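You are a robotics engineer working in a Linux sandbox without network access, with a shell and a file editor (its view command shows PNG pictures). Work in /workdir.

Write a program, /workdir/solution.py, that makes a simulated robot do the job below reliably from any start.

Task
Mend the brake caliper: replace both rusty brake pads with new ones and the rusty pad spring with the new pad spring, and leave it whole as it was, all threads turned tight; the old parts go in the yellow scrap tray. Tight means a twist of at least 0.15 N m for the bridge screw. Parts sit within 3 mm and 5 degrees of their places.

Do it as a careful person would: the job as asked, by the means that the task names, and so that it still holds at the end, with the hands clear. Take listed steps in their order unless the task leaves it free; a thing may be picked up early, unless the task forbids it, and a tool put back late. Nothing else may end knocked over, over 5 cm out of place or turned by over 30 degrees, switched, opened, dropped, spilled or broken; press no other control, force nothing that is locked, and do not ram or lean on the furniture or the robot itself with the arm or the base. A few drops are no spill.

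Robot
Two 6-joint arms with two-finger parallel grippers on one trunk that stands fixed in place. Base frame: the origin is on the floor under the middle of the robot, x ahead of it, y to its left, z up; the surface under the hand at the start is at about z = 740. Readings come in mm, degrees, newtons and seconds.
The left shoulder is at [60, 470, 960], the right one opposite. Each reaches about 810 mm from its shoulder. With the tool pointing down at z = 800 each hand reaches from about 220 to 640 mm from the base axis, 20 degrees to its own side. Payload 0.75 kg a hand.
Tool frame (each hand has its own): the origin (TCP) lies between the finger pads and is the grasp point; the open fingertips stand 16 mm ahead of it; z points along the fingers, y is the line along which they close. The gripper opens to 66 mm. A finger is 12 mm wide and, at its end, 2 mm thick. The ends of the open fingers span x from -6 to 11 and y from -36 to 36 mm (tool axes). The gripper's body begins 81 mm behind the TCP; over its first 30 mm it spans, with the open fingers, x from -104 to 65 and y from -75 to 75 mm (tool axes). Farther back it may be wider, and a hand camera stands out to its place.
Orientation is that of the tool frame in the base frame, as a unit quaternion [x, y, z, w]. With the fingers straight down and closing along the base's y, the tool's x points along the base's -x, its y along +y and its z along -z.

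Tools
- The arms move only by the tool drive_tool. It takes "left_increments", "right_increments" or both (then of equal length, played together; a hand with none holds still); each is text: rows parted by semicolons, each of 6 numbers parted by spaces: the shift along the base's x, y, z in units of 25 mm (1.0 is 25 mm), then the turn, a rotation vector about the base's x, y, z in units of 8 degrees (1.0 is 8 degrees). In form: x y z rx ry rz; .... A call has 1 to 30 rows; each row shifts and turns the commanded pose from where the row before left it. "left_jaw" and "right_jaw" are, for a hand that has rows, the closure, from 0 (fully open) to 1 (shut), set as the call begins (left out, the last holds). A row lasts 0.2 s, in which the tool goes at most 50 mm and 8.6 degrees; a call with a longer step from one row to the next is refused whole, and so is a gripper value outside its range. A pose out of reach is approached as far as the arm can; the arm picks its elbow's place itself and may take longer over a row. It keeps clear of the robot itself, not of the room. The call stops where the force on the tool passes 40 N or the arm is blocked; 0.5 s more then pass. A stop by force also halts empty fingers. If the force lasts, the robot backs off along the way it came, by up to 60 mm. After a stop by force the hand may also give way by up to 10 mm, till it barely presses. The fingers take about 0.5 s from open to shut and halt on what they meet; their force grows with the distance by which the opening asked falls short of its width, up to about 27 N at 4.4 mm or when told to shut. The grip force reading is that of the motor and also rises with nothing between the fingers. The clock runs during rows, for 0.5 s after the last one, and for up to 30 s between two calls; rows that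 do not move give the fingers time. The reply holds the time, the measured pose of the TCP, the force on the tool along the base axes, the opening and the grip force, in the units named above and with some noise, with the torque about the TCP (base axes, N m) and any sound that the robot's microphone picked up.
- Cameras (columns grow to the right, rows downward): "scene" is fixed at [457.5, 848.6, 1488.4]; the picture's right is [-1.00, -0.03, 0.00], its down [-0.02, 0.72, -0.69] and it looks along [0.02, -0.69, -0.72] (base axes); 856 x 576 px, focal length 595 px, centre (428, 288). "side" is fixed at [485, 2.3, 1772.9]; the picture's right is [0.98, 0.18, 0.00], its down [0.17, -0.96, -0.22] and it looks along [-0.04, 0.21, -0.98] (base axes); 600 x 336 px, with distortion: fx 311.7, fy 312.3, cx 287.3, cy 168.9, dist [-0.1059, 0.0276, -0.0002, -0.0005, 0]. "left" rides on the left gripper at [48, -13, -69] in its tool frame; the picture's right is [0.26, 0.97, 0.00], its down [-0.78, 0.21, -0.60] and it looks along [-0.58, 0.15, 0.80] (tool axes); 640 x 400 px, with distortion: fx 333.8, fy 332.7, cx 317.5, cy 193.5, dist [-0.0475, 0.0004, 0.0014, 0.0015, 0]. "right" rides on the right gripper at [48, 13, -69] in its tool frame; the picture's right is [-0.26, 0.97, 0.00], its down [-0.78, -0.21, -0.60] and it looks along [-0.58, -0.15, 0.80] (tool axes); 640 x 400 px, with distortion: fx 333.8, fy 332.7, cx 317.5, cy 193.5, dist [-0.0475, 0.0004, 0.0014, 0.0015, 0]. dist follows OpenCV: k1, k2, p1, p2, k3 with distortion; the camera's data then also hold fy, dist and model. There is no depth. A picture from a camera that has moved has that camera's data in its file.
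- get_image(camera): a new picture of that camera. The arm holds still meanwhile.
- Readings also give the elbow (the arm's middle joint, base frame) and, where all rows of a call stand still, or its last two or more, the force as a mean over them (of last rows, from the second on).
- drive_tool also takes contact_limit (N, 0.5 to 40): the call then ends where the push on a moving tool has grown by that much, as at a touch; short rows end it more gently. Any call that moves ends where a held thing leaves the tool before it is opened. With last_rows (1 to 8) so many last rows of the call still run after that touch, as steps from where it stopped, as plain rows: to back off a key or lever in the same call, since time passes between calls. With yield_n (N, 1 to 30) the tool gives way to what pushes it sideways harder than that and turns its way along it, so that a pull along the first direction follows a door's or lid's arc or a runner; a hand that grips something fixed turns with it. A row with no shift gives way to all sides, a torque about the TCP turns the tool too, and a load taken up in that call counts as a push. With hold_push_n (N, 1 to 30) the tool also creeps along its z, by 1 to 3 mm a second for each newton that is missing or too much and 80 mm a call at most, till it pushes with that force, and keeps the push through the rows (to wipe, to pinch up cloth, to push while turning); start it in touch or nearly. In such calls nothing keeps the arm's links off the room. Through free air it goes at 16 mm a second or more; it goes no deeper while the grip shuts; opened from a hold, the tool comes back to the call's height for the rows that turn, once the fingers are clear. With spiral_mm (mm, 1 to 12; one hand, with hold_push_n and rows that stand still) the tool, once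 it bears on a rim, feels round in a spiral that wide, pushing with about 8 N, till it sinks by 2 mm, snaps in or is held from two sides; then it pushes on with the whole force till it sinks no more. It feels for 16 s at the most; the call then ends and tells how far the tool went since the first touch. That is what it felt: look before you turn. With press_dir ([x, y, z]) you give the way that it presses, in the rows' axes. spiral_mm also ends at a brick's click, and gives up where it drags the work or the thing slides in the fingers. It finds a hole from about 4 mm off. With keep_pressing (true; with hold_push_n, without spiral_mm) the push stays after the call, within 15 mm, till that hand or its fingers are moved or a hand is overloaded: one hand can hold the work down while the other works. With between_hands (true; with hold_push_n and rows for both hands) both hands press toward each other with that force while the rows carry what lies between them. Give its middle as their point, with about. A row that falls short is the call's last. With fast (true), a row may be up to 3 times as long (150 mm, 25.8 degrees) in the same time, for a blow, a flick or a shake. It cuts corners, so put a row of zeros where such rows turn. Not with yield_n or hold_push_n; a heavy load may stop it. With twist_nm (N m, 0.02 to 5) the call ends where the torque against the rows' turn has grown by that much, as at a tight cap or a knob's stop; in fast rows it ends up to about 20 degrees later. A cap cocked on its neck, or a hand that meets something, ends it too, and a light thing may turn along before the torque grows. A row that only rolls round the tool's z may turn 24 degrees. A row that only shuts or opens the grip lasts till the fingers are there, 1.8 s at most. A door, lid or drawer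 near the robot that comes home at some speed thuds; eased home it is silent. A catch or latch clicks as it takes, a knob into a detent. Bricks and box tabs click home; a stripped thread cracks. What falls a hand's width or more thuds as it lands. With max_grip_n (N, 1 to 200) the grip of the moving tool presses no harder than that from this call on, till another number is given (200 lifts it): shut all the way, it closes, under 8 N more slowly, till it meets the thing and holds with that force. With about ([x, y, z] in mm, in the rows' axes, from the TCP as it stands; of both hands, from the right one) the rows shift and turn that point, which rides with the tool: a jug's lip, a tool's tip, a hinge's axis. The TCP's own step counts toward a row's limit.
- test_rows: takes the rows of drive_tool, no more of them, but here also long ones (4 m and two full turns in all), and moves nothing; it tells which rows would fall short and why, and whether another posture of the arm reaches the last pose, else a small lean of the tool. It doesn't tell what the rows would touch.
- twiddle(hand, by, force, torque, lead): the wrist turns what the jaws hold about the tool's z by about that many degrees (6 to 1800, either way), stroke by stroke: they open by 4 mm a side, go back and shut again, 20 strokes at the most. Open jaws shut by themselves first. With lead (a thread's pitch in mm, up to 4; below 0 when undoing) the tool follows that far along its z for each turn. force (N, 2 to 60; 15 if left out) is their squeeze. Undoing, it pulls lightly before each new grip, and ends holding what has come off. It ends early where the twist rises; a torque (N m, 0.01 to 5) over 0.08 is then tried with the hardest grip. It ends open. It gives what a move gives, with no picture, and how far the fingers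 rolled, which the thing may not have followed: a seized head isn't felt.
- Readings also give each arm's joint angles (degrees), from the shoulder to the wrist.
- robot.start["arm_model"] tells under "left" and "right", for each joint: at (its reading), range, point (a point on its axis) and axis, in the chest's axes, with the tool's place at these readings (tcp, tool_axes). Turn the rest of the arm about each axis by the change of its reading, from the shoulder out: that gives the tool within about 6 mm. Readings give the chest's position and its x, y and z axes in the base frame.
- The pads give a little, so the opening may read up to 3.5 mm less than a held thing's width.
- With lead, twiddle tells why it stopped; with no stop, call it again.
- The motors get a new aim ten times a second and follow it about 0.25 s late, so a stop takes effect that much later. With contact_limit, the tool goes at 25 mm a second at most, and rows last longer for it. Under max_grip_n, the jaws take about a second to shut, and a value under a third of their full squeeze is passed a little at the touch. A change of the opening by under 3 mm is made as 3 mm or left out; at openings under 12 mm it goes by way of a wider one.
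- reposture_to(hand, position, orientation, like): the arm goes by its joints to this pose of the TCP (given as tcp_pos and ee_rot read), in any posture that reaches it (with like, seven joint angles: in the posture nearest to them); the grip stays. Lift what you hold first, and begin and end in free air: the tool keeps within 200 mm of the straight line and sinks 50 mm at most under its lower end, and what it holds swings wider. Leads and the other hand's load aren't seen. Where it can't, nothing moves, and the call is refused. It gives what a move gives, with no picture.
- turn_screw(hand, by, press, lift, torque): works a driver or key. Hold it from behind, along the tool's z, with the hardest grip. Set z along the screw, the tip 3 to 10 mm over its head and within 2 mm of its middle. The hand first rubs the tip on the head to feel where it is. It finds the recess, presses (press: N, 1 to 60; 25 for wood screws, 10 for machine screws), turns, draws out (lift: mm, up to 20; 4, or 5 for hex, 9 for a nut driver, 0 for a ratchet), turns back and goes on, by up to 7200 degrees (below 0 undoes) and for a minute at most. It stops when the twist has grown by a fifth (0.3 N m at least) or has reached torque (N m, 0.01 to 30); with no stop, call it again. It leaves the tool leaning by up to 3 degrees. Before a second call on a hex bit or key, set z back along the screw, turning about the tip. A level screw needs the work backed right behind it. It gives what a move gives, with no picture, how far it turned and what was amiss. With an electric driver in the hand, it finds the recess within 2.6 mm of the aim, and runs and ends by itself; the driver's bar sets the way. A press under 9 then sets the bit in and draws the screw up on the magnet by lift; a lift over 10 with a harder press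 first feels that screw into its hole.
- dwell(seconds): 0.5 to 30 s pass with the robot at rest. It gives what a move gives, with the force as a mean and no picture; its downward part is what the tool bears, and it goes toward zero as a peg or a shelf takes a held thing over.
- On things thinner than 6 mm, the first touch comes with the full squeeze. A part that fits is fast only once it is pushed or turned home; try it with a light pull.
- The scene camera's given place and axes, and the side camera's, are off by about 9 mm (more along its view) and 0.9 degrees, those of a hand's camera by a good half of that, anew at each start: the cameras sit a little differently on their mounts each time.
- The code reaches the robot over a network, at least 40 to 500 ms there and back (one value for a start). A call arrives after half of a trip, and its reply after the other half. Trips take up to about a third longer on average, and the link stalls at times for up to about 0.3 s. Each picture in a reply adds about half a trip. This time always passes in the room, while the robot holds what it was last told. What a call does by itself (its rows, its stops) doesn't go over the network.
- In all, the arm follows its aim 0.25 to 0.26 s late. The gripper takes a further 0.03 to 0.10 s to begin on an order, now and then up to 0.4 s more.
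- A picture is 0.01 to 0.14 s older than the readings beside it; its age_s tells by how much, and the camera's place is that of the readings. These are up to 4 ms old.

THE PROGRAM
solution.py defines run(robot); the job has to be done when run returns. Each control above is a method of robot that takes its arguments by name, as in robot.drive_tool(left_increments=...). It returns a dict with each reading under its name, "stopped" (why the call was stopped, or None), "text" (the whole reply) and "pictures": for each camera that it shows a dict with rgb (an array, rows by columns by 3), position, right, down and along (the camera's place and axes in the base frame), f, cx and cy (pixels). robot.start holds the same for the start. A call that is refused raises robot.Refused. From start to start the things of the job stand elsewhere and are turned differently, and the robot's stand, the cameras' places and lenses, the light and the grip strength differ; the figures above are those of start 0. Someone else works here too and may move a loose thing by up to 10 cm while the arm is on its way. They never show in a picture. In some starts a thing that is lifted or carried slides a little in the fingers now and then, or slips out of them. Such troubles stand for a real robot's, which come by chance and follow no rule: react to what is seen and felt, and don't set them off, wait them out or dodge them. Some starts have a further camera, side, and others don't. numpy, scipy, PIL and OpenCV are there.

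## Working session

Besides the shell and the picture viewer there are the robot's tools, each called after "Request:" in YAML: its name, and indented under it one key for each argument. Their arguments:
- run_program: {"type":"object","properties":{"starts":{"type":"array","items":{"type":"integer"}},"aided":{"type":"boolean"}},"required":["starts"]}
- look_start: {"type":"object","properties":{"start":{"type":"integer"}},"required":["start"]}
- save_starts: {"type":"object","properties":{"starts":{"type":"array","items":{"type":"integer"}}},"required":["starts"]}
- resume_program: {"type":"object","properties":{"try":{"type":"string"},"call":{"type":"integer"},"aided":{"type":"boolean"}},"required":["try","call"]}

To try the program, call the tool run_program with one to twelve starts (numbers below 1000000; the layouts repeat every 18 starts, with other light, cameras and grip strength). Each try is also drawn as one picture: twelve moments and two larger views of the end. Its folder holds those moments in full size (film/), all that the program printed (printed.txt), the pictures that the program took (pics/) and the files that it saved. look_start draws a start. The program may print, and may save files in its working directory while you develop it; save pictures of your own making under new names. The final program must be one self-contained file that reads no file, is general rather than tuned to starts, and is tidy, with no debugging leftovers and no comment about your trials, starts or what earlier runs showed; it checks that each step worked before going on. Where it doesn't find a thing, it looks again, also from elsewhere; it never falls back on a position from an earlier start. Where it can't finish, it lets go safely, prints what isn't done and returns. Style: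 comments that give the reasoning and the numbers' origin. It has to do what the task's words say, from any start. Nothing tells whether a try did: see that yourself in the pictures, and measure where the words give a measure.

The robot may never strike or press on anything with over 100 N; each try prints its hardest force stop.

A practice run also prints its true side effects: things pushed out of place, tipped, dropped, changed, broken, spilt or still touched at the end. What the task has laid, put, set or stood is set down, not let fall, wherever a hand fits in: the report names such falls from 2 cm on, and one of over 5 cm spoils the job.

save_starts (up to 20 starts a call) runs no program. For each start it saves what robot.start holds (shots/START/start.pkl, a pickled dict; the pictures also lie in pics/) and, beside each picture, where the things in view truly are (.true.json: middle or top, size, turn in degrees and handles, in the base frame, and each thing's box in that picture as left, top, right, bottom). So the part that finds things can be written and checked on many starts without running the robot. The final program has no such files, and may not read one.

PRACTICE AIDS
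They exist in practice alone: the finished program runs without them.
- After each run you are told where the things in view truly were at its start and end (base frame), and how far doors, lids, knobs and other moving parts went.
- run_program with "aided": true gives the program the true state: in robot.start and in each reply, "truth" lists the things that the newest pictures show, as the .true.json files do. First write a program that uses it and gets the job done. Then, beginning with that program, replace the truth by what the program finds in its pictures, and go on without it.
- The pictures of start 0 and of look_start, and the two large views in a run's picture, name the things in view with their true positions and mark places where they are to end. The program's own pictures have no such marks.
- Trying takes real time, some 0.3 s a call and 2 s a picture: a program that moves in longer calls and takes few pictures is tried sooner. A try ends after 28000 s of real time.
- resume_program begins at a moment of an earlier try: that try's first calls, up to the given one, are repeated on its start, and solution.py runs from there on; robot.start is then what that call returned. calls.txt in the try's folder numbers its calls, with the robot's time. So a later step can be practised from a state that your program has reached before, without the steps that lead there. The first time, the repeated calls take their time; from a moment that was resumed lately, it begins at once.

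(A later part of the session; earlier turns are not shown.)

```bash
cd /workdir && cat src/e_arm.py src/f_cell.py
```

```text
# ---------------------------------------------------------------------------------------------
# The arms. Joint angles here: azimuth, upper arm from upright, elbow bend, forearm roll, wrist
# bend, tool roll. All zero is the arm stretched straight up.
# ---------------------------------------------------------------------------------------------

DOWN = np.diag([-1., 1, -1])        # fingers straight down, closing along the base's y
TIP = np.array([3., 0, 16])         # between the fingertips, in the tool's axes
FULL_GAP = 66.
# The ranges of robot.start["arm_model"] in these angles, less a margin for sag. The elbow keeps
# 17 degrees of bend, since a stretched arm cannot correct its reach.
LOWEST = np.array([-170, -85, 17, -165, 12, -168.])
HIGHEST = np.array([170, 80.3, 160, 165, 121, 168.])
# Half of the band in which each joint's friction holds it still, from reversing small steps.
FRICTION = np.array([.15, .8, .42, .15, .2, .15])
# Where the middle of that band lies, since the arm sags, and by how much this may differ.
SAG, SAG_RANGE = np.array([[0, -.8, -.55, 0, 0, 0], [.3, .9, .8, .4, .5, .4]])
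PARKED = np.array([0, -20, 115, 0, 85, 0.])
STILL = "0 0 0 0 0 0"


class Trouble(Exception):
    """A step did not work."""


class Stuck(Trouble):
    """A part does not follow a light pull."""


class Lost(Trouble):
    """A thing is not where it was believed to be."""

    def __init__(self, thing, how):
        super().__init__("the %s %s" % (thing.name, how))
        self.thing = thing


class Arm:
    """One arm: its kinematics, its calibration and moves that land where they are meant to."""

    def __init__(self, robot, side):
        self.robot, self.side = robot, side
        model = robot.start["arm_model"][side]
        points = np.array(model["point"])
        self.shoulder = points[1] + np.round(robot.start["chest position"])
        self.links = [norm(b - a) for a, b in
                      ((points[1], points[3]), (points[3], points[5]), (points[5], model["tcp"]))]
        self.sag, self.held, self.adrift, self.touching, self.rows_played = SAG, None, True, False, 0
        self.base = self.grip = None
        self.joints = self.aim = self.inverse(self.reading(robot.start))
        self.note(robot.start)
        self.mount = inv(self.reading(robot.start)) @ camera_pose(robot.start["pictures"][side])
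        # Joint offsets (6), shoulder shift (3), sag of shoulder and elbow (2), camera mount (6),
        # and what is left over near the posture of the last picture (6).
        self.errors, self.seen_at = np.zeros(23), self.joints

    def reading(self, reply):
        return pose(reply[self.side + "_tcp_pos"],
                    Rotation.from_quat(reply[self.side + "_ee_rot"]).as_matrix())

    def chain(self, q):
        """Elbow, wrist and the tool's pose, as the motors would report them."""
        base = rot_z(q[0])
        upper, fore = base @ rot_y(q[1]), base @ rot_y(q[1] + q[2])
        tool = fore @ rot_z(q[3]) @ rot_y(q[4]) @ rot_z(q[5])
        elbow = self.shoulder + self.links[0] * upper[:, 2]
        wrist = elbow + self.links[1] * fore[:, 2]
        return elbow, wrist, pose(wrist + self.links[2] * tool[:, 2], tool)

    def forward(self, q):
        return self.chain(q)[2]

    def inverse(self, tools):
        """Joints for one or many reported poses, elbow up; beyond reach it comes out straight."""
        upper, fore, hand = self.links
        wrist = tools[..., :3, 3] - hand * tools[..., :3, 2] - self.shoulder
        far = norm(wrist, axis=-1)
        rise, inner, bend = np.arccos(np.clip(
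            [wrist[..., 2] / far, (far ** 2 + upper ** 2 - fore ** 2) / (2 * upper * far),
             (far ** 2 - upper ** 2 - fore ** 2) / (2 * upper * fore)], -1, 1))
        azimuth, pitch = np.arctan2(wrist[..., 1], wrist[..., 0]), rise - inner + bend
        ca, sa, cp, sp = np.cos(azimuth), np.sin(azimuth), np.cos(pitch), np.sin(pitch)
        forearm = np.array([[ca * cp, sa * cp, -sp], [-sa, ca, 0 * ca], [ca * sp, sa * sp, cp]])
        m = np.einsum("ij...,...jk->ik...", forearm, tools[..., :3, :3])
        return np.degrees(np.stack([azimuth, rise - inner, bend, np.arctan2(m[1, 2], m[0, 2]),
                                    np.arccos(np.clip(m[2, 2], -1, 1)), np.arctan2(m[2, 1], -m[2, 0])], -1))

    def rough_joints(self, tools):
        return self.inverse(shifted(tools, -self.errors[6:9])) - self.errors[:6]

    def strain(self, tools):
        """How ill poses suit the arm: its aim scatters as it stretches and as the hand leans."""
        q = self.rough_joints(tools)
        lean = np.degrees(np.arccos(np.clip(-tools[..., 2, 2], -1, 1)))
        spare = np.minimum(q - LOWEST, HIGHEST - q).min(-1)
        cost = (np.clip(50 - q[..., 2], 0, None) / 11) ** 2 + (lean / 22) ** 2 + (q[..., 5] / 200) ** 2
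        return np.where((spare > 3) & (lean < 68), cost + np.clip(7 - spare, 0, None) ** 2 / 4, np.inf)

    def nearness(self, q):
        return np.exp(-.5 * np.sum(((q - self.seen_at) / (15, 15, 25, 25, 25, 80)) ** 2))

    def place(self, q=None):
        """The true pose of the tool at these joint readings."""
        q, errors = self.joints if q is None else q, self.errors
        bent = q + errors[:6]
        bent[1:3] += errors[9:11] * (np.sin(np.radians([q[1], q[1] + q[2]])) - (.75, 1))
        tool = shifted(self.forward(bent), errors[6:9])
        return motion(errors[17:] * self.nearness(q), tool[:3, 3]) @ tool

    def camera(self, tool=None):
        return (self.place() if tool is None else tool) @ motion(self.errors[11:17], TIP) @ self.mount

    def joints_for(self, tool):
        """The readings at which the tool truly has this pose; None if the arm cannot take it."""
        q = self.rough_joints(tool)
        for _ in range(2):
            q = self.inverse(tool @ inv(self.place(q)) @ self.forward(q))
        return q if np.all((q >= LOWEST) & (q <= HIGHEST)) else None

    def note(self, reply):
        self.reply = reply
        self.gap = reply[self.side + "_finger_gap"]
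        self.joints = self.inverse(self.reading(reply))

    def anchor(self):
        """Rows are steps from the robot's own command; this sets that command to a known pose.

        A stop moves the command, and over many rows it creeps by some millimetres."""
        aim, self.rows_played = self.forward(self.aim), 0
        try:
            self.note(self.robot.reposture_to(
                hand=self.side, position=aim[:3, 3].tolist(), like=self.reply[self.side + "_joint angles"],
                orientation=Rotation.from_matrix(aim[:3, :3]).as_quat().tolist()))
            self.adrift = bool(self.reply["stopped"])
        except self.robot.Refused:
            self.adrift = True

    def drive(self, aims, jaw=None, rest=0):
        """Plays joint aims, one a row. Returns the reason if the robot stopped the call."""
        if self.adrift or (self.rows_played > 36 and not self.touching):
            self.anchor()
        poses, rows = [self.forward(q) for q in (self.aim, *aims)], []
        for a, b in zip(poses, poses[1:]):
            row = change_between(a, b) / (25, 25, 25, 8, 8, 8)
            parts = int(max(norm(row[:3]) / 1.95, norm(row[3:]) / 1.07)) + 1
            rows += [" ".join("%.6f" % x for x in row / parts)] * parts
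        rows += [STILL] * rest
        self.rows_played += len(rows)
        options = {} if jaw is None else {self.side + "_jaw": float(np.clip(jaw, 0, 1))}
        for first in range(0, len(rows), 30):
            options[self.side + "_increments"] = ";".join(rows[first:first + 30])
            reply = self.robot.drive_tool(**options)
            self.note(reply)
            stopped = reply["stopped"] or ("out of reach" in reply["text"] and "out of reach")
            if stopped:
                self.aim = self.joints + self.sag
                self.anchor()
                if self.held and "left the tool" in stopped:
                    raise Lost(self.held, "slipped out of the fingers")
                return stopped
        if len(aims):
            self.aim = aims[-1]

    def follow(self, path, touching=False, rest=0):
        """Moves the joints along a path, the aims leading each joint by its sag and friction."""
        lead, band = self.aim - self.joints, 1.3 * FRICTION
        if not (self.touching or self.adrift):
            self.sag = np.clip(self.sag, lead - band, lead + band).clip(SAG - SAG_RANGE, SAG + SAG_RANGE)
        aims, slack, last = [], np.clip(lead - self.sag, -band, band), self.joints
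        for q in path:
            step = q - last
            wanted = np.sign(step) * np.maximum(FRICTION, np.sign(step) * slack)
            slack = slack + (wanted - slack) * np.clip(abs(step) / .08, 0, 1)
            aims.append(q + self.sag + slack)
            last = q
        self.touching = touching
        return self.drive(aims, rest=rest)

    def path_through(self, poses):
        path = [self.joints_for(tool) for tool in poses]
        if any(q is None for q in path):
            raise Trouble("the %s arm cannot reach %s" % (self.side, poses[-1][:3, 3].round()))
        return path

    def glide(self, target, pace=8., touching=False):
        """Goes straight to a pose, in rows of `pace` mm and at most half as many degrees."""
        start = self.place()
        change = change_between(start, target)
        count = int(max(norm(change[:3]), 2 * norm(change[3:])) / pace) + 1
        poses = [motion(change * (k + 1) / count, start[:3, 3]) @ start for k in range(count)]
        return self.follow(self.path_through(poses), touching)

    def miss(self, target, point=TIP):
        """How far a point of the tool is from where the target pose puts it, and the turn left."""
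        tool = self.place()
        return change_between(tool, target, carry(tool, point))

    def settle(self, target, sideways=1., upright=1.5, point=TIP, tries=6):
        """Nudges the tool in free air until it is at the pose; friction leaves it short at first."""
        for _ in range(tries):
            miss, tool = self.miss(target, point), self.place()
            if norm(miss[:2]) < sideways and abs(miss[2]) < upright and norm(miss[3:]) < 1.2:
                return True
            miss[3:] *= norm(miss[3:]) > 1
            self.glide(motion(miss, carry(tool, point)) @ tool, 10)
        return False

    def lower(self, target, enough=1.5, point=TIP, presses=(1, 4, 7)):
        """Sinks to a pose against light contact, and tells how far above it the tool stays.

        The arm gives about 2 mm for each newton, so aiming 7 mm too deep is still a light push."""
        for press in presses:
            self.glide(raised(target, -press), 3, touching=True)
            high = -self.miss(target, point)[2]
            if high < enough:
                break
        return high

    def rise(self, height):
        """Goes straight up by so much, or as far as it can."""
        for target in (raised(self.place(), each) for each in np.arange(height, 5, -15)):
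            if self.joints_for(target) is not None:
                return self.glide(target)

    def open_to(self, gap):
        self.drive([], jaw=1 - gap / FULL_GAP, rest=2)

    def shut(self):
        self.drive([], jaw=1, rest=4)


# ---------------------------------------------------------------------------------------------
# What the program believes about the work cell, and how pictures correct it.
# ---------------------------------------------------------------------------------------------

# Deviations of Arm.errors before any picture: the task's figures for the joints and the camera's
# mount, and what such a model leaves unexplained (0.4 mm, 0.15 degrees).
ARM_DOUBT = np.r_[1.2, 1.2, 1.5, 3, 3, 3, 4, 4, 3, .7, .7, 6, 4, 6, .4, .4, .4, .4, .4, .4, .15, .15, .15]
SURE = spread(.05, .05)


def standing(mm, degrees):
    """The doubt about a thing that rests on a level surface."""
    return spread((mm, mm, .3), (.2, .2, degrees))


class Thing:
    """A shape on a base: a fixture, another part, a hand, or (None) the bench.

    `local` is its pose in the base's axes, None while unknown; `errors` corrects that pose."""

    def __init__(self, name, shape, paint=None, rests=()):
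        self.name, self.shape, self.paint, self.rests = name, shape, paint, rests
        self.base = self.local = self.last = None
        self.errors = np.zeros(6)

    def place(self):
        local = self.local @ motion(self.errors)
        return self.base.place() @ local if self.base else local

    def on(self, base):
        return inv(base.place()) @ self.place()

    def known(self):
        return self.local is not None and (not isinstance(self.base, Thing) or self.base.known())

    def lineage(self):
        """Itself and all that carries it."""
        chain = [self]
        while chain[-1].base:
            chain.append(chain[-1].base)
        return chain


class Cell:
    """A Kalman filter over both arms' errors and the poses of all things."""

    def __init__(self, robot, things):
        self.robot, self.things = robot, things
        self.arms = [Arm(robot, side) for side in ("left", "right")]
        for arm in self.arms:
            arm.fingers = Thing("fingers", None)
            arm.fingers.base, arm.fingers.local = arm, np.eye(4)
        members = [*self.arms, *things, *(arm.fingers for arm in self.arms)]
        ends = np.cumsum([len(member.errors) for member in members])
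        self.state, self.doubt = np.zeros(ends[-1]), np.zeros((ends[-1], ends[-1]))
        for member, end in zip(members, ends):
            member.span = np.arange(end - len(member.errors), end)
            member.errors = self.state[member.span[0]:end]
        for arm in self.arms:
            self.doubt[arm.span, arm.span] = ARM_DOUBT ** 2
        self.casts = {name: Picture(data).cast for name, data in robot.start["pictures"].items()}

    def put(self, thing, base, local, doubt):
        """Starts the belief about a thing afresh; the doubt is about its own axes."""
        thing.base, thing.local, thing.errors[:] = base, local, 0
        self.doubt[thing.span] = self.doubt[:, thing.span] = 0
        self.doubt[np.ix_(thing.span, thing.span)] = doubt

    def widen(self, thing, doubt):
        self.doubt[np.ix_(thing.span, thing.span)] += doubt

    def forget(self, thing):
        """Gives up the belief about a thing, all but where it was last."""
        if thing.known():
            thing.last = thing.place()[:3, 3]
        for arm in self.arms:
            arm.held = None if arm.held is thing else arm.held
        self.put(thing, None, None, SURE)

    def riders(self, thing):
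        return [other for other in self.things if other.known() and thing in other.lineage()]

    def scenery(self, arm=None, without=()):
        """All that is known to be there, with the arm's own fingers."""
        if arm:
            arm.fingers.shape = finger_shape(round(arm.gap, 1))
        return [(thing.shape, thing.place()) for thing in self.things + ([arm.fingers] if arm else [])
                if thing.known() and thing not in without]

    def picture(self, camera):
        return Picture(self.robot.get_image(camera=camera)["pictures"][camera], self.casts[camera])

    def snap(self, arm):
        """A picture from the hand; the arm's left-over error is carried on to this posture."""
        picture = self.picture(arm.side)
        arm.joints = arm.inverse(picture.given @ inv(arm.mount))
        kept, local = arm.nearness(arm.joints) * .95, arm.span[-6:]
        self.state[local] *= kept
        self.doubt[local] *= kept
        self.doubt[:, local] *= kept
        self.doubt[local, local] += (1 - kept ** 2) * ARM_DOUBT[-6:] ** 2
        arm.seen_at = arm.joints
        return picture

    def learn(self, picture, arm, thing, along=(), count=30, share=.6):
        """Fits a thing's outline, with that of the things `along`, and corrects the state by it.

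        Returns False, and changes nothing, if the picture does not show it about there."""
        others = [] if thing is arm.fingers else self.scenery(arm, (thing, *along))
        camera, place = arm.camera(), thing.place()
        about = carry(place, thing.shape.middle)
        slopes = np.zeros((6, len(self.state)))
        for k in np.unique(np.concatenate([member.span for member in (arm, *thing.lineage())])):
            self.state[k] += .01
            slopes[:, k] = 100 * change_between(place, camera @ inv(arm.camera()) @ thing.place(), about)
            self.state[k] -= .01
        expected = slopes @ self.doubt @ slopes.T + spread(.1, .05)
        unsure = np.sqrt(np.trace(expected[:3, :3])) * picture.focal[0] / norm(about - camera[:3, 3])
        result = fit(picture, camera, [(each.shape, each.place()) for each in (thing, *along)], others,
                     expected, about, search=unsure > 6)
        change = change_between(np.eye(4), result.step, about)
        if not result.good(count, share) or change @ np.linalg.solve(expected, change) > 60:
            return False
        gain = self.doubt @ slopes.T @ np.linalg.inv(expected)
        self.state += gain @ change
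        self.doubt -= gain @ (expected - result.covariance) @ gain.T
        return True

    def shows_paint(self, picture, arm, thing):
        """Whether a thing's paint shows about where it should; this works from too near for an outline."""
        paints = first_hit(arm.camera(), picture.rays(picture.grid.reshape(-1, 2)), self.scenery(arm))[1]
        expected, seen = paints == thing.paint, picture.paint[thing.paint][2::4, 2::4].ravel() > .5
        return (expected & seen).sum() >= .7 * (expected | seen).sum()

    def learn_fingers(self, picture, arm):
        """The fingers' outline tells how the camera sits on its mount."""
        arm.fingers.shape = finger_shape(round(arm.gap, 1))
        return self.learn(picture, arm, arm.fingers)
```

```bash
cd /workdir && cat src/g_move.py
```

```text
# ---------------------------------------------------------------------------------------------
# Getting about without touching anything, and looking at things.
# ---------------------------------------------------------------------------------------------

STAND = (stand_shape(), pose((0, 0, BENCH)))
# Bench points to look at in turn when a thing has to be searched for all over.
LOOKOUTS = [(x, y) for x in (400, 600) for y in (-130, 130, -390, 390)]


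def cheapest(costs, allowed, most=300):
    """The lowest finite cost in an array whose index passes a test, and that index."""
    for flat in np.argsort(costs, axis=None)[:most]:
        index = np.unravel_index(flat, costs.shape)
        if np.isfinite(costs[index]) and allowed(*index):
            return costs[index], index
    return np.inf, None


def leaning(arm, point, lean, yaw):
    """The fingertips at a point, the hand leaning back toward its shoulder, then turned about it."""
    out = unit((point - arm.shoulder) * (1, 1, 0))
    axes = turn(np.cross(out, EZ) * lean) @ rot_z(np.degrees(np.arctan2(out[1], out[0]))) @ DOWN
    return turned(pose(point - axes @ TIP, axes), EZ * yaw, point)


def sweep(start, goal, pace):
    """Joints along the even way from start to goal; a pace of 6 is about 50 mm a row."""
    count = int(abs(goal - start) @ (1.2, 1.2, 1, 1, 1, .8) / pace) + 1
    return [start + (goal - start) * (k + 1) / count for k in range(count)]


class Mover(Cell):
    def __init__(self, robot, things):
        super().__init__(robot, things)
        self.busy, self.album = None, []
        self.floor = BENCH + 120    # until all is found the hands stay above everything on the bench

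    def gaps(self, points, obstacles):
        """How far each point is from the bench, the stand and the obstacles (60 if farther)."""
        gaps = np.minimum(points[:, 2] - self.floor, 60.)
        for shape, place in (STAND, *obstacles):
            local = carry(inv(place), points)
            near = norm(local - shape.middle, axis=1) < shape.radius + 60
            if near.any():
                gaps[near] = np.minimum(gaps[near], shape.clearance(local[near]))
        return gaps

    def room(self, tool, gap, obstacles, margin=0.):
        """The least distance between the hand and anything else.

        It is counted beyond a margin, which shrinks to nothing toward the fingertips."""
        hand = hand_shape(round(gap))
        points = np.vstack([hand.corners, hand.spots[::5]])
        margins = margin * np.clip((TIP[2] - points[:, 2] - 8) / 35, 0, 1)
        least = (self.gaps(carry(tool, points), obstacles) - margins).min()
        for shape, place in obstacles:
            corners = carry(inv(tool) @ place, shape.corners[::3])
            corners = corners[corners[:, 2] < -50]
            least = min(least, hand.clearance(corners).min(initial=60) - margin)
        return least

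    def use(self, arm):
        """Only one arm is over the bench at a time."""
        if self.busy not in (None, arm):
            self.go(self.busy, PARKED)
        self.busy = arm

    def go(self, arm, goal):
        """Goes to joint angles, over as high an arch as the things in between call for."""
        load = self.riders(arm.held) if arm.held else []
        obstacles = self.scenery(without=load)
        cargo = np.vstack([[TIP], *(carry(thing.on(arm), thing.shape.corners) for thing in load)])

        def room(q):
            tool = arm.place(q)
            return min(self.room(tool, arm.gap, obstacles), self.gaps(carry(tool, cargo), obstacles).min())

        start, pace = arm.joints, 4 if load else 6
        needed, best = min(20, room(start) - 3, room(goal) - 3), (-np.inf,)
        for lift in (0, 4, 8, 13, 20, 30):
            # Raising the upper arm lifts the hand, and the wrist makes up for its tilt.
            high = [np.clip(q + (0, -lift, 0, 0, lift, 0), LOWEST, HIGHEST) for q in (start, goal)]
            path = sweep(start, high[0], 3) + sweep(*high, pace) + sweep(high[1], goal, 3)
            best = max(best, (min(room(q) for q in path), -lift, path if lift else path[1:-1]))
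            if best[0] >= needed:
                break
        if best[0] < min(needed, 6):
            raise Trouble("the %s arm has no free way" % arm.side)
        stopped = arm.follow(best[2])
        if stopped:
            raise Trouble("the %s arm was stopped on its way: %s" % (arm.side, stopped))

    def travel(self, arm, tool):
        self.use(arm)
        self.go(arm, arm.path_through([tool])[0])

    def view(self, point, distance, bearing=0, arms=None):
        """Takes a hand to where its camera sees a point from about this bearing, unhidden.

        Returns that arm, or None if there is no such place."""
        arms = arms or [arm for arm in self.arms if arm.held] or self.arms
        obstacles = self.scenery(without=[arm.held for arm in self.arms])
        rolls, leans = np.arange(-140, 141, 20), (0, 12, 24, 36)
        # The fingers fill the picture's lower half, so the point is put 12 degrees above its middle.
        sight = distance * unit(np.array([.05, -.22, 1]))

        def viewpoint(arm, lean, roll):
            axes = pose(rotation=leaning(arm, point, lean, 0)[:3, :3] @ rot_z(-roll))
            return shifted(axes, point - carry(arm.camera(axes), sight))

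        def allowed(a, *index):
            tool = tools[(a, *index)]
            hidden = first_hit(arms[a].camera(tool), sight[None], obstacles)[0][0] < 1 - 45 / distance
            return not hidden and self.room(tool, arms[a].gap, obstacles) > (60 if arms[a].held else 25) - 1

        tools = np.array([[[viewpoint(arm, lean, roll) for roll in rolls] for lean in leans] for arm in arms])
        costs = np.array([arm.strain(each) / 3 + 2 * (arm is not self.busy) for arm, each in zip(arms, tools)])
        _, index = cheapest(costs + ((rolls - bearing) / 35) ** 2, allowed)
        if index is None:
            return None
        arm = arms[index[0]]
        self.travel(arm, tools[index])
        return arm

    def inspect(self, thing, distance, bearing=0, arms=None, along=()):
        """Looks at a thing with a hand's camera. Returns whether it is there."""
        top = carry(thing.place(), np.vstack([thing.shape.corners, thing.shape.middle]))
        for farther in (1, 1.25, 1.55):
            arm = self.view(np.r_[top[-1, :2], top[:, 2].max()], distance * farther, bearing, arms)
            if arm:
                break
        else:
            return False
        picture = self.snap(arm)
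        seen = self.learn(picture, arm, thing, along)
        if distance >= 200 and not arm.held:
            self.album.append((picture.paint[GREY] - picture.paint[STEEL] > .6, picture.lens, arm.camera()))
        return seen

    def lookouts(self, last):
        """Pictures to search in, with the camera's pose, what may hide things, and the error (mm)."""
        if last is not None:
            for bearing in (-60, 60):
                yield from self.lookout(last, 300, bearing)
        for name in sorted(set(self.casts) - {"left", "right"}):
            if self.busy and not self.busy.held:
                self.go(self.busy, PARKED)
            picture = self.picture(name)
            yield picture, picture.given, [STAND, *self.scenery()], 20
        for bearing in (0, 80, -80):
            for spot in LOOKOUTS:
                yield from self.lookout(spot, 380, bearing)

    def lookout(self, spot, distance, bearing):
        arm = self.view(np.r_[spot[:2], BENCH], distance, bearing)
        if arm:
            picture = self.snap(arm)
            yield picture, arm.camera(), [STAND, *self.scenery(arm)], 15

    def find(self, thing, tries=30):
        """Searches the bench for an upright thing, with what sits in it, and confirms it from nearer by."""
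        fitted = [part for part in self.things if part.base is thing]
        whole = joined((thing.shape, np.eye(4)), *((part.shape, part.local) for part in fitted))
        for picture, camera, others, error in islice(self.lookouts(thing.last), tries):
            found = [place for _, place in hunt(picture, camera, whole, thing.paint, thing.rests, others)
                     if all(shape.clearance(carry(inv(other) @ place, whole.spots[::5])).min() > -error / 3
                            for shape, other in self.scenery())]
            for place in found[:1]:
                self.put(thing, None, level(place, thing.rests), upright_doubt(place, error, 3))
                if self.inspect(thing, 200 + 1.2 * whole.radius, along=fitted):
                    return True
                self.put(thing, None, None, SURE)
        return False

    def witnesses(self, point):
        """Three pictures of the surroundings of a point, from above anything that may have fallen there."""
        if self.busy:
            self.busy.rise(BENCH + 190 - self.busy.place()[2, 3])
        floor, self.floor, witnesses = self.floor, BENCH + 150, []
        try:
            for bearing in (0, -100, 100):
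                arm = self.view(np.r_[point[:2], BENCH + 30], 330, bearing)
                if arm:
                    arm.open_to(FULL_GAP)
                    picture = self.snap(arm)
                    witnesses.append(Witness(picture, arm.camera(), [STAND, *self.scenery(arm)]))
        finally:
            self.floor = floor
        return witnesses

    def leads(self, part):
        """Points to look for a part at: where it was last, then wherever its paint shows."""
        tried = [part.last]
        yield part.last
        for picture, camera, others, _ in self.lookouts(part.last):
            for point in patches(picture, camera, part.paint, BENCH + 10, 30, picture.uncovered(camera, others))[:2]:
                if min(norm((point - other)[:2]) for other in tried) > 40:
                    tried.append(point)
                    yield point

    def whereabouts(self, part, near):
        """Poses, any side up, in which a part may lie near a point; the likeliest first."""
        witnesses, others, found = self.witnesses(near), self.scenery(), []
        for point in clusters(witnesses, part.paint, near)[:3] if witnesses else []:
            score, place = likeliest(witnesses, part.shape, point, lambda points: self.gaps(points, others))
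            doubt, about, agreed = spread(3, 4), carry(place, part.shape.middle), 0
            for witness in witnesses:
                result = fit(witness.picture, witness.camera, [(part.shape, place)], witness.others, doubt, about)
                if result.good(12, .5):
                    place, doubt, agreed = result.step @ place, result.covariance + spread(.7, .3), agreed + 1
            if agreed:
                found.append((score, place))
        return [place for _, place in sorted(found, key=lambda entry: -entry[0])]

    def bare(self, points):
        """For each point, whether some earlier picture showed plain bench there."""
        seen = np.zeros(len(points), bool)
        for grey, lens, camera in self.album:
            local = carry(inv(camera), points)
            pixels = lens.pixels(local)
            shown = lens.shows(pixels) & (local[:, 2] > 50)
            seen[shown] |= grey[tuple(np.int32(pixels[shown].T[::-1]))]
        return seen


def resting(height, period):
    return [pose((0, 0, BENCH + height), rot_z(yaw)) for yaw in range(0, period, 15)]


def level(place, rests):
    """The resting pose nearest to a fitted one, at its spot and heading."""
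    rest = max(rests, key=lambda each: each[2, :3] @ place[2, :3])
    return pose(np.r_[place[:2, 3], rest[2, 3]], rot_z(yaw_of(place @ inv(rest))) @ rest[:3, :3])


def upright_doubt(place, mm, degrees):
    """The doubt about a thing on the bench, in its own axes, whichever of its sides is up."""
    axes = np.kron(np.eye(2), place[:3, :3])
    return axes.T @ standing(mm, degrees) @ axes
```

```bash
cd /workdir && cat src/h_hand.py
```

```text
# ---------------------------------------------------------------------------------------------
# Picking parts up and setting them down.
# ---------------------------------------------------------------------------------------------

# The tool's pose in the part's axes, the opening it reads, the opening to come with, and an added
# cost if the grip is a makeshift.
Grip = namedtuple("Grip", "pose width opening extra")


def pinches(point, axis, width, play, extra=0., slant=0):
    """Grips from above that close along an axis at a point of a part, at every lean about it.

    A fingertip that leans, or slants to the other one's side, reaches lower with one corner, so
    it grips higher."""
    grips = []
    for closing in (axis, -axis):
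        for lean in range(-45, 46, 5):
            along = turn(closing * lean) @ -EZ
            axes = turn(np.cross(axis, EZ) * slant) @ np.array([np.cross(closing, along), closing, along]).T
            tips = np.add(point, EZ * (4 * abs(axes[2, 0]) + .4 * (width + play) * abs(axes[2, 1])))
            grips.append(Grip(pose(tips - axes @ TIP, axes), width, width + play, extra))
    return grips


def all_round(points, axis, width, play, extra):
    """Grips along an axis that come from any side; the farther past a point they reach, the better."""
    grips = []
    for along in turn(np.outer(range(0, 360, 10), axis)) @ np.roll(axis, 1):
        for closing in (axis, -axis):
            axes = np.array([np.cross(closing, along), closing, along]).T
            grips += [Grip(pose(point + depth * along - axes @ TIP, axes), width, width + play, extra + (5 - depth) / 3)
                      for point in points for depth in (5, 3, 1.5, 0, -1)]
    return grips


def stance(shape, rotation):
    """The shape on the bench in this attitude."""
    return pose((0, 0, BENCH - (shape.corners @ rotation[2]).min()), rotation)


class Part(Thing):
    """A thing to be carried. `draw` is how far it has to rise to be out of the caliper.

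    `makeshifts` are grips good enough to fetch it out of a corner or to set it up after a fall.
    `tilts` are turns in which it may be put down if upright cannot be done, with their cost."""

    def __init__(self, name, shape, paint, period, draw, grips, makeshifts, tilts=()):
        self.stances = [(stance(shape, rotation), cost) for rotation, cost in ((np.eye(3), 0), *tilts)]
        super().__init__(name, shape, paint, resting(self.stances[0][0][2, 3] - BENCH, period))
        self.grips, self.makeshifts, self.draw = grips, makeshifts, draw

    def admits(self, grip):
        """Whether the open hand gets to a grip without touching the part itself."""
        hand, points = hand_shape(round(grip.opening)), carry(inv(grip.pose), self.shape.spots[::2])
        return all(hand.clearance(points + EZ * back).min() > 1 for back in (0, 12, 30))


def held_doubt(local, mm, degrees, twist=.4):
    """The doubt about a held part: between flat fingers it can slide and swing, but hardly twist."""
    to_part = np.kron(np.eye(2), local[:3, :3].T) @ lever(local[:3, 3] - TIP)
    return to_part @ spread((mm, .25, mm), (twist, degrees, twist)) @ to_part.T


class Handler(Mover):
    RELAY = 5.      # what setting a part down on the way and gripping it anew counts, in strain

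    def strains(self, grips, places, lift):
        """For each arm, place and grip: the worst strain of coming, gripping and lifting."""
        tools = places[:, None] @ np.array([grip.pose for grip in grips])
        worst = [np.max([arm.strain(tools), arm.strain(raised(tools, lift)), arm.strain(backed(tools, 40))], axis=0)
                 for arm in self.arms]
        return np.array(worst) + [grip.extra for grip in grips]

    def clear(self, part, place, grip, others=None):
        """Whether there is room for the hand; a makeshift grip does with half the margin."""
        others = self.scenery(without=self.riders(part)) if others is None else others
        return all(self.room(backed(place @ grip.pose, back), grip.opening, others, 3.5 if grip.extra else 7) > 0
                   for back in (0, 30))

    def clear_of_bench(self, part, rest, grip):
        return self.clear(part, shifted(rest, (450, 0, .5)), grip, [])

    def taking(self, part, grips):
        """For each arm and grip, the cost of taking the part from where it is."""
        here = part.place()
        costs = self.strains(grips, here[None], self.lift_of(part))
        costs[..., [not (np.isfinite(costs[..., g]).any() and self.clear(part, here, grip))
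                    for g, grip in enumerate(grips)]] = np.inf
        return costs

    def any_grips(self, part):
        """Whatever grips work where the part lies, the best one from each side."""
        grips, here, chosen = [*part.grips, *part.makeshifts], part.place(), {}
        costs = self.strains(grips, here[None], self.lift_of(part)).min(0)[0]
        for grip in (grips[g] for g in np.argsort(costs)[:np.isfinite(costs).sum()]):
            side = tuple(grip.pose[:3, :3].round(1).ravel())
            if side not in chosen and len(chosen) < 60 and part.admits(grip) and self.clear(part, here, grip):
                chosen[side] = grip
        if not chosen:
            raise Trouble("no hand gets at the " + part.name)
        return list(chosen.values())

    def righting_grips(self, part, rest):
        """For a part lying on the bench: the grips, leaning 40 degrees at most, that are nearest to its top."""
        grips = sorted((grip for grip in part.makeshifts if (rest @ grip.pose)[2, 2] < -.75),
                       key=lambda grip: (grip.pose[2, 2].round(2), grip.extra))
        return list(islice((grip for grip in grips if part.admits(grip) and self.clear_of_bench(part, rest, grip)), 4))

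    def bench_places(self, part, rest=None):
        """Poses on bare bench that leave 20 mm free all round the part, upright unless told.

        Farther out than x = 570 the arms aim badly."""
        rest = part.rests[0] if rest is None else rest
        xs, ys = np.arange(240, 700, 5.), np.arange(-540, 540, 5.)
        ground = lattice(xs, ys, [BENCH]).reshape(-1, 3)
        others = self.scenery(without=self.riders(part))
        free = np.min([self.gaps(ground + EZ * height, others) - height for height in (2, 14)], axis=0) > -.1
        places = np.array([pose((x, y, 0), rot_z(yaw)) for x in range(320, 571, 25)
                           for y in range(-450, 451, 25) for yaw in range(0, 360, 20)]) @ rest
        points = places[:, :2, :3] @ part.shape.spots[::10].T + places[:, :2, 3:]
        cells = np.int32((points[:, 0] - xs[0]) / 5), np.int32((points[:, 1] - ys[0]) / 5)
        for usable in (free & self.bare(ground), free):
            margin = 5 * cv2.distanceTransform(np.uint8(usable).reshape(len(xs), -1), cv2.DIST_L2, 3)
            fitting = margin[cells].min(1) > 20
            if fitting.sum() > 100:
                break
        return places[fitting]

    def plan(self, part, places, lift, care=1., extra=0.):
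        """The cost of bringing a part to one of these places, and the arm and grip to begin with.

        The last item is None, or a pose on the bench where the part has to be gripped anew."""
        here, grips, take = part.place(), part.grips, self.taking(part, part.grips)
        leave = care * self.strains(grips, places, lift) + np.reshape(extra, (-1, 1))
        direct, index = cheapest(take + leave, lambda a, p, g: self.clear(part, places[p], grips[g]))
        best = (direct, self.arms[index[0]], grips[index[2]], None) if index else (np.inf, None, None, None)
        if direct > self.RELAY + 1 and np.isfinite(take).any():
            finish = np.array([[cheapest(row[:, g], lambda p: self.clear(part, places[p], grip), 4)[0]
                                for g, grip in enumerate(grips)] for row in leave])
            spots = self.bench_places(part)
            between = self.strains(grips, spots, 25) / 2
            legs = take + between, between + finish[:, None]
            way = norm(spots[:, :3, 3] - here[:3, 3], axis=1) + norm(spots[:, :3, 3] - places[0, :3, 3], axis=1)
            totals = sum(leg.min((0, 2)) for leg in legs) + way / 600 + self.RELAY

            # These totals leave out whether the hand has room, so they only bound the cost from below.
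            for s in np.argsort(totals)[:80]:
                if totals[s] >= best[0] - .3:
                    break
                (first, index), (second, _) = (
                    cheapest(leg[:, s], lambda a, g: self.clear(part, spots[s], grips[g]), 12) for leg in legs)
                total = first + second + way[s] / 600 + self.RELAY
                if total < best[0]:
                    best = total, self.arms[index[0]], grips[index[1]], spots[s]
        return best

    def plan_aside(self, part, grips, take):
        """The arm, grip and place by which a part best gets onto the bench near the caliper.

        A part that cannot be set upright yet is laid where a next grip can do that."""
        best = np.inf, None, None, None
        for rest, cost in part.stances:
            costs = take + [cost if self.clear_of_bench(part, rest, grip) else np.inf for grip in grips]
            if costs.min() >= best[0]:
                continue
            places = self.bench_places(part, rest)
            extra = sum(norm(places[:, :3, 3] - thing.place()[:3, 3], axis=1) for thing in (part, self.caliper)) / 200
            onward = self.righting_grips(part, rest) if rest[2, 2] < .1 else None
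            if onward:
                strains = self.strains(onward, places, 65).min(0)
                extra += strains.min(1) / 2

            @lru_cache(maxsize=None)
            def goes_on(p):
                return not onward or self.clear(part, raised(places[p], .5), onward[strains[p].argmin()])

            total, index = cheapest(costs + self.strains(grips, places, 25) / 2 + extra[:, None], lambda a, p, g: (
                goes_on(p) and self.clear(part, raised(places[p], .5), grips[g])), 2000)
            if total < best[0]:
                best = total, self.arms[index[0]], grips[index[2]], places[index[1]]
        if np.isinf(best[0]):
            raise Trouble("no hand can put the %s on the bench" % part.name)
        return best[1:]

    def put_aside(self, arm):
        """Sets the held part on the bench. If it has to be left tilted, it falls and is looked for anew."""
        part, take = arm.held, np.array([[[0 if each is arm else np.inf]] for each in self.arms])
        _, _, place = self.plan_aside(part, [arm.grip], take)
        self.set_down(arm, None, place)
        if .1 < place[2, 2] < .99:
            self.forget(part)

    def bring_out(self, part):
        """Fetches a part out of a corner, or sets it up after a fall."""
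        grips = self.any_grips(part)
        arm, grip, _ = self.plan_aside(part, grips, self.taking(part, grips))
        self.pick(arm, part, grip)
        self.put_aside(arm)

    def lift_of(self, part):
        """How far a part has to rise to be free: the rack's slots are 16 mm deep, and a part that
        lies on its side may swing down."""
        return (part.draw if part.base is self.caliper else 30) + 35 * min(1, 1 - part.place()[2, 2])

    def sees(self, arm, part):
        """Corrects the belief from where the hand is now. Returns whether the part shows there."""
        picture = self.snap(arm)
        if part.base:
            self.learn(picture, arm, part.base)
        return self.learn(picture, arm, part, count=20)

    def pick(self, arm, part, grip):
        def tool(back=0):
            return backed(part.place() @ grip.pose, back)

        def check():
            # Someone may have moved it meanwhile, unless it is in the caliper.
            if not self.sees(arm, part) and part.base is not self.caliper:
                raise Lost(part, "is not where it was")

        self.use(arm)
        arm.open_to(grip.opening)
        if arm.joints_for(tool(90)) is not None:
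            self.travel(arm, tool(90))
            self.sees(arm, part)
        self.travel(arm, tool(40))
        check()
        arm.glide(tool(16), 6)
        arm.settle(tool(16), 1.2, 2)
        check()
        arm.glide(tool(), 3)
        arm.settle(tool(), 1.5, 1, tries=3)
        arm.shut()
        if not grip.width - 2.2 < arm.gap < .4 * grip.width + .6 * grip.opening:
            arm.open_to(grip.opening)
            arm.glide(backed(arm.place(), 40))
            raise Lost(part, "was not between the fingers")
        # Shutting centres the part and squares it to the fingers; in their plane it stays put.
        nominal, lift, crooked = inv(grip.pose), self.lift_of(part), grip.extra > 0
        rest = part.base, part.on(part.base) if part.base else part.place()
        local = motion(change_between(nominal, part.on(arm), TIP) * (1, 0, 1, 0, 1, 0), TIP) @ nominal
        self.put(part, arm, local, held_doubt(local, 1, 1.2 + 3 * crooked, .4 + 3 * crooked))
        arm.held, arm.grip, gripped = part, grip._replace(pose=inv(local), extra=1), arm.place()
        stopped = arm.glide(raised(gripped, lift), 4)
        if not stopped:
            arm.settle(raised(gripped, lift), 4, 4, tries=3)
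        if stopped or arm.miss(raised(gripped, lift))[2] > 6:
            arm.lower(gripped)
            self.release(arm, *rest, spread(1.5, 2))
            raise Stuck("the %s does not come free" % part.name)
        self.check_hold(arm)

    def check_hold(self, arm, over=None):
        """Makes sure the part is still held, and sees how it sits now; it creeps in any grip."""
        part = arm.held
        if arm.gap < arm.grip.width / 2:
            raise Lost(part, "slipped out of the fingers")
        picture = self.snap(arm)
        if over:
            self.learn(picture, arm, over)
        self.widen(part, held_doubt(part.on(arm), 1, 1, .2))
        if not self.learn(picture, arm, part, count=15, share=.7):
            self.refit(picture, arm)
        arm.grip = arm.grip._replace(pose=inv(part.on(arm)))
        return picture

    def refit(self, picture, arm):
        """Finds the held part after it has slid, or swung about the line between the fingertips."""
        part, tool = arm.held, arm.place()
        others, trials = self.scenery(arm, self.riders(part)), []
        axes, was = np.kron(np.eye(2), tool[:3, :3]), part.on(arm)
        for swing, twist in ((0, .5), *((angle, 5) for angle in range(-90, 91, 15))):
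            result = fit(picture, arm.camera(), [(part.shape, tool @ turned(was, EY * swing, TIP))], others,
                         axes @ spread((3.5, .5, 3.5), (twist, 7, twist)) @ axes.T, carry(tool, TIP), search=True)
            if result.good(20, .6):
                trials.append((result.share - 5 / result.count - abs(swing) / 900, twist,
                               inv(tool) @ result.step @ tool @ turned(was, EY * swing, TIP)))
                if result.good(40, .8):
                    break
        if trials:
            _, twist, local = max(trials, key=lambda trial: trial[0])
            self.put(part, arm, local, held_doubt(local, 1, 1.5, min(twist, 1.5)))
            self.learn(picture, arm, part, count=15)

    def carrying(self, arm, place):
        """The tool's pose that brings the held part to a place."""
        return place @ inv(arm.held.on(arm))

    def release(self, arm, base, local, doubt):
        part, arm.held = arm.held, None
        self.put(part, base, local, doubt)
        arm.follow([arm.joints])    # takes the push off, lest the hand jump as it opens
        arm.open_to(arm.grip.opening)
        arm.glide(backed(arm.place(), 20), 4)
        arm.glide(backed(arm.place(), 20), 6)

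    def set_down(self, arm, base, local):
        """Stands the held part on the bench or on a base, feeling for the surface."""
        def tool(height):
            return self.carrying(arm, raised(base.place() @ local if base else local, height))

        self.travel(arm, tool(25))
        self.check_hold(arm, base)
        arm.glide(tool(10), 4)
        arm.settle(tool(10), 3, 2.5, tries=3)
        for depth in (4, 8, 12, 16):
            arm.glide(tool(-depth), 2.5, touching=True)
            if -arm.miss(tool(-depth))[2] > 3.5:
                break
        reached = level(arm.held.on(base) if base else arm.held.place(), [local])
        self.release(arm, base, reached, upright_doubt(reached, 2, 2))
```

```bash
cd /workdir && cat src/i_screw.py
```

```text
# ---------------------------------------------------------------------------------------------
# Turning the screws. At the caliper the arms cannot stand the long hex key upright, but the top
# of each head is six-sided, and fingertips on its flats give about 0.2 N m before they slip.
# ---------------------------------------------------------------------------------------------

TIGHT = .15         # N m, from the task


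class Spinner:
    """One hand at one screw, turning about the screw's axis stroke by stroke."""

    OPEN = 24.      # leaves 5 mm on each side of the head

    def __init__(self, job, screw):
        self.job, self.screw, self.flats = job, screw, None
        yaws, point = np.arange(-160, 161, 5), screw.place()[:3, 3] + EZ * 10
        choices = []
        for arm in job.arms:
            for lean in (0, 10, 15, 20, 25, 30, 35):
                tools = np.array([leaning(arm, point, lean, yaw) for yaw in yaws])
                bad = yaws[np.isinf(arm.strain(tools)) | (arm.rough_joints(tools)[:, 2] < 26)]
                low, high = max([-165, *bad[bad <= 0]]) + 5, min([165, *bad[bad >= 0]]) - 5
                if high - low >= 60:
                    choices.append((high - low - 3 * lean, arm, lean, low, high))
        if not choices:
            raise Trouble("no hand can turn the " + screw.name)
        _, self.arm, self.lean, self.low, self.high = max(choices, key=lambda choice: choice[0])
        self.middle = (self.low + self.high) / 2
        job.use(self.arm)
        self.arm.open_to(self.OPEN)
        for yaw, back in ((self.low / 4, 70), (self.high / 4, 35)):
            self.yaw = yaw
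            if self.arm.joints_for(backed(self.tool(yaw), back)) is not None:
                job.travel(self.arm, backed(self.tool(yaw), back))
                job.learn(job.snap(self.arm), self.arm, job.caliper, [job.bridge])

    def rise(self):
        """How far the head stands above its seat."""
        return self.screw.on(self.job.caliper)[2, 3] - HEAD_SEAT

    def tool(self, yaw, press=0):
        """A deep grip, just clear of the bridge, holds best; but the head's lowest 3 mm are round,
        so for a hard twist the fingertips stay above them (`flats` then says by how much more)."""
        if self.flats is None:
            height = max(1.5, 2.3 + .04 * self.lean - self.rise())
        else:
            height = 4.4 + .03 * self.lean + self.flats
        return leaning(self.arm, self.screw.place()[:3, 3] + EZ * (height - press), self.lean, yaw)

    def swing(self, yaw, pace=7.5, press=0, touching=False):
        """Returns whether the hand got there unstopped."""
        yaws = np.linspace(self.yaw, yaw, int(abs(yaw - self.yaw) / pace) + 2)[1:]
        path = self.arm.path_through([self.tool(each, press) for each in yaws])
        stopped = self.arm.follow(path, touching, 2 * touching)
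        self.yaw = yaws[norm(path - self.arm.joints, axis=1).argmin()] if stopped else yaw
        return not stopped

    def come_down(self):
        self.arm.glide(backed(self.tool(self.yaw), 12), 6)
        self.arm.settle(backed(self.tool(self.yaw), 12), 1.5, 3, tries=3)
        self.arm.glide(self.tool(self.yaw), 3)

    def leave(self):
        self.arm.glide(backed(self.tool(self.yaw), 25), 5)

    def look(self):
        """Measures the head's height. Returns whether it stands upright about where believed."""
        picture = self.job.snap(self.arm)
        self.job.learn(picture, self.arm, self.job.caliper, [self.job.bridge])
        self.job.widen(self.screw, spread((.1, .1, .7), .1))
        return self.job.learn(picture, self.arm, self.screw, count=12, share=.6)

    def holding(self):
        """The head reads 10.5 across its flats and 12 across its corners."""
        return 9.5 < self.arm.gap < 13.5

    def grip(self, yaw):
        if self.swing(yaw):
            self.arm.settle(self.tool(yaw), 1.5, 1)
            self.arm.shut()
        return self.holding()

    def let_go(self, held):
        """After a grip that missed or slid off, the hand finds the head anew."""
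        self.arm.open_to(self.OPEN)
        if not held:
            self.leave()
            self.look()
            self.come_down()
        return held

    def turn(self, yaw, pace, press=0):
        return self.swing(yaw, pace, press, True) and self.holding()

    def hard_arc(self, attempt):
        """The ends of a slow stroke on the flats; its place and height change with each attempt."""
        self.flats = (0, -.6, .6)[attempt % 3]
        half = min(36, self.high - self.middle)
        middle = np.clip(self.middle + (0, 20, -20, 40)[attempt % 4], self.low + half, self.high - half)
        return middle - half, middle + half

    def spin(self, sense):
        """Light strokes for about a turn, then a look at the head; sense 1 undoes."""
        self.flats, span = None, self.high - self.low
        first, last = (self.low, self.high)[::sense]
        for _ in range(int(np.ceil(300 / span))):
            # The thread takes only under a light push; aiming 4 mm too deep gives about 2 N.
            press = 4 * (sense < 0 and self.rise() > SCREW_FREE - 1.2)
            if self.let_go(self.grip(first) and self.turn(last, 7.5, press)):
                rise = np.clip(self.rise() + sense * PITCH * span / 360, 0, SCREW_FREE)
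                self.screw.local = raised(self.screw.local, rise - self.rise())
        self.swing(self.middle)
        self.look()

    def lifts_out(self):
        """A light pull: a free screw comes up with the hand, a held one lets it rise 5 mm at most."""
        if not self.grip(self.middle):
            return self.let_go(False)
        low = self.arm.place()
        held = not self.arm.glide(raised(low, 13), 3, touching=True) and self.holding()
        rose = self.arm.place()[2, 3] - low[2, 3]
        self.arm.glide(low if held else self.arm.place(), 3, touching=True)
        return self.let_go(held) and rose > 8.5

    def undo(self):
        if self.rise() > SCREW_FREE - 1.2 and not self.look():
            return None     # only a screw that has left its thread can lean
        self.come_down()
        self.look()
        for attempt in range(20):
            if self.rise() < 1.2:
                first, last = self.hard_arc(attempt)
                self.let_go(self.grip(first) and self.turn(last, 2.5))
            self.spin(1)
            if self.rise() > SCREW_FREE - 1.2 and self.lifts_out():
                return self.leave()
        raise Trouble("the %s does not come out of its thread" % self.screw.name)

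    def centre(self):
        """A screw that came down on its bush's rim leans; a pinch from two sides rights it."""
        self.flats = 0
        self.arm.open_to(32)
        self.come_down()
        for _ in range(4):
            seen = 0
            for yaw in (self.middle - 45, self.middle + 45):
                self.grip(np.clip(yaw, self.low, self.high))
                self.arm.open_to(32)
                seen += self.look()
            if seen == 2 and self.rise() < SCREW_FREE + 1.3:
                return self.leave()
        raise Trouble("the %s does not drop into its hole" % self.screw.name)

    def twists(self, yaws):
        """Turns on in steps, and after each reads the twist about the screw off the wrist."""
        readings = []
        for yaw in yaws:
            if not self.swing(yaw, 3.1, touching=True) or self.arm.gap < 9.5:
                break
            moment = self.arm.reply[self.arm.side + "_moment"]
            readings.append(-self.arm.place()[:3, 2] @ moment / np.cos(np.radians(self.lean)))
        return readings

    def force_on(self, attempt):
        """Turns the head until the fingers ride over its corners. Returns the twist that took.

        A dry run with open fingers shows the wrist's own friction. The twist peaks briefly at
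        each corner and single readings scatter by 0.03 N m, so two in a row are averaged."""
        last, first = self.hard_arc(attempt)
        self.swing(first)
        idle = self.twists(np.linspace(first, last, 7)[1:])
        loaded = self.twists(np.linspace(first, last, 13)[1:]) if self.grip(first) else []
        self.let_go(self.holding())
        if len(idle) < 6 or len(loaded) < 2:
            return 0.
        return np.convolve(loaded, (.5, .5), "valid").max() - np.mean(idle)

    def tighten(self):
        """Returns whether the twist was confirmed; each hard stroke adds a little to it."""
        self.come_down()
        self.look()
        twists = []
        for attempt in range(24):
            if max(twists, default=0) < TIGHT / 2:
                self.spin(-1)
            if self.rise() < 1:
                twists.append(self.force_on(attempt))
            confirmed = sum(twist >= TIGHT for twist in twists) >= 3
            if confirmed or len(twists) == 10:
                self.leave()
                print("  the %s took up to %.2f N m" % (self.screw.name, max(twists)))
                return confirmed
        raise Trouble("the %s does not go down its thread" % self.screw.name)
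```

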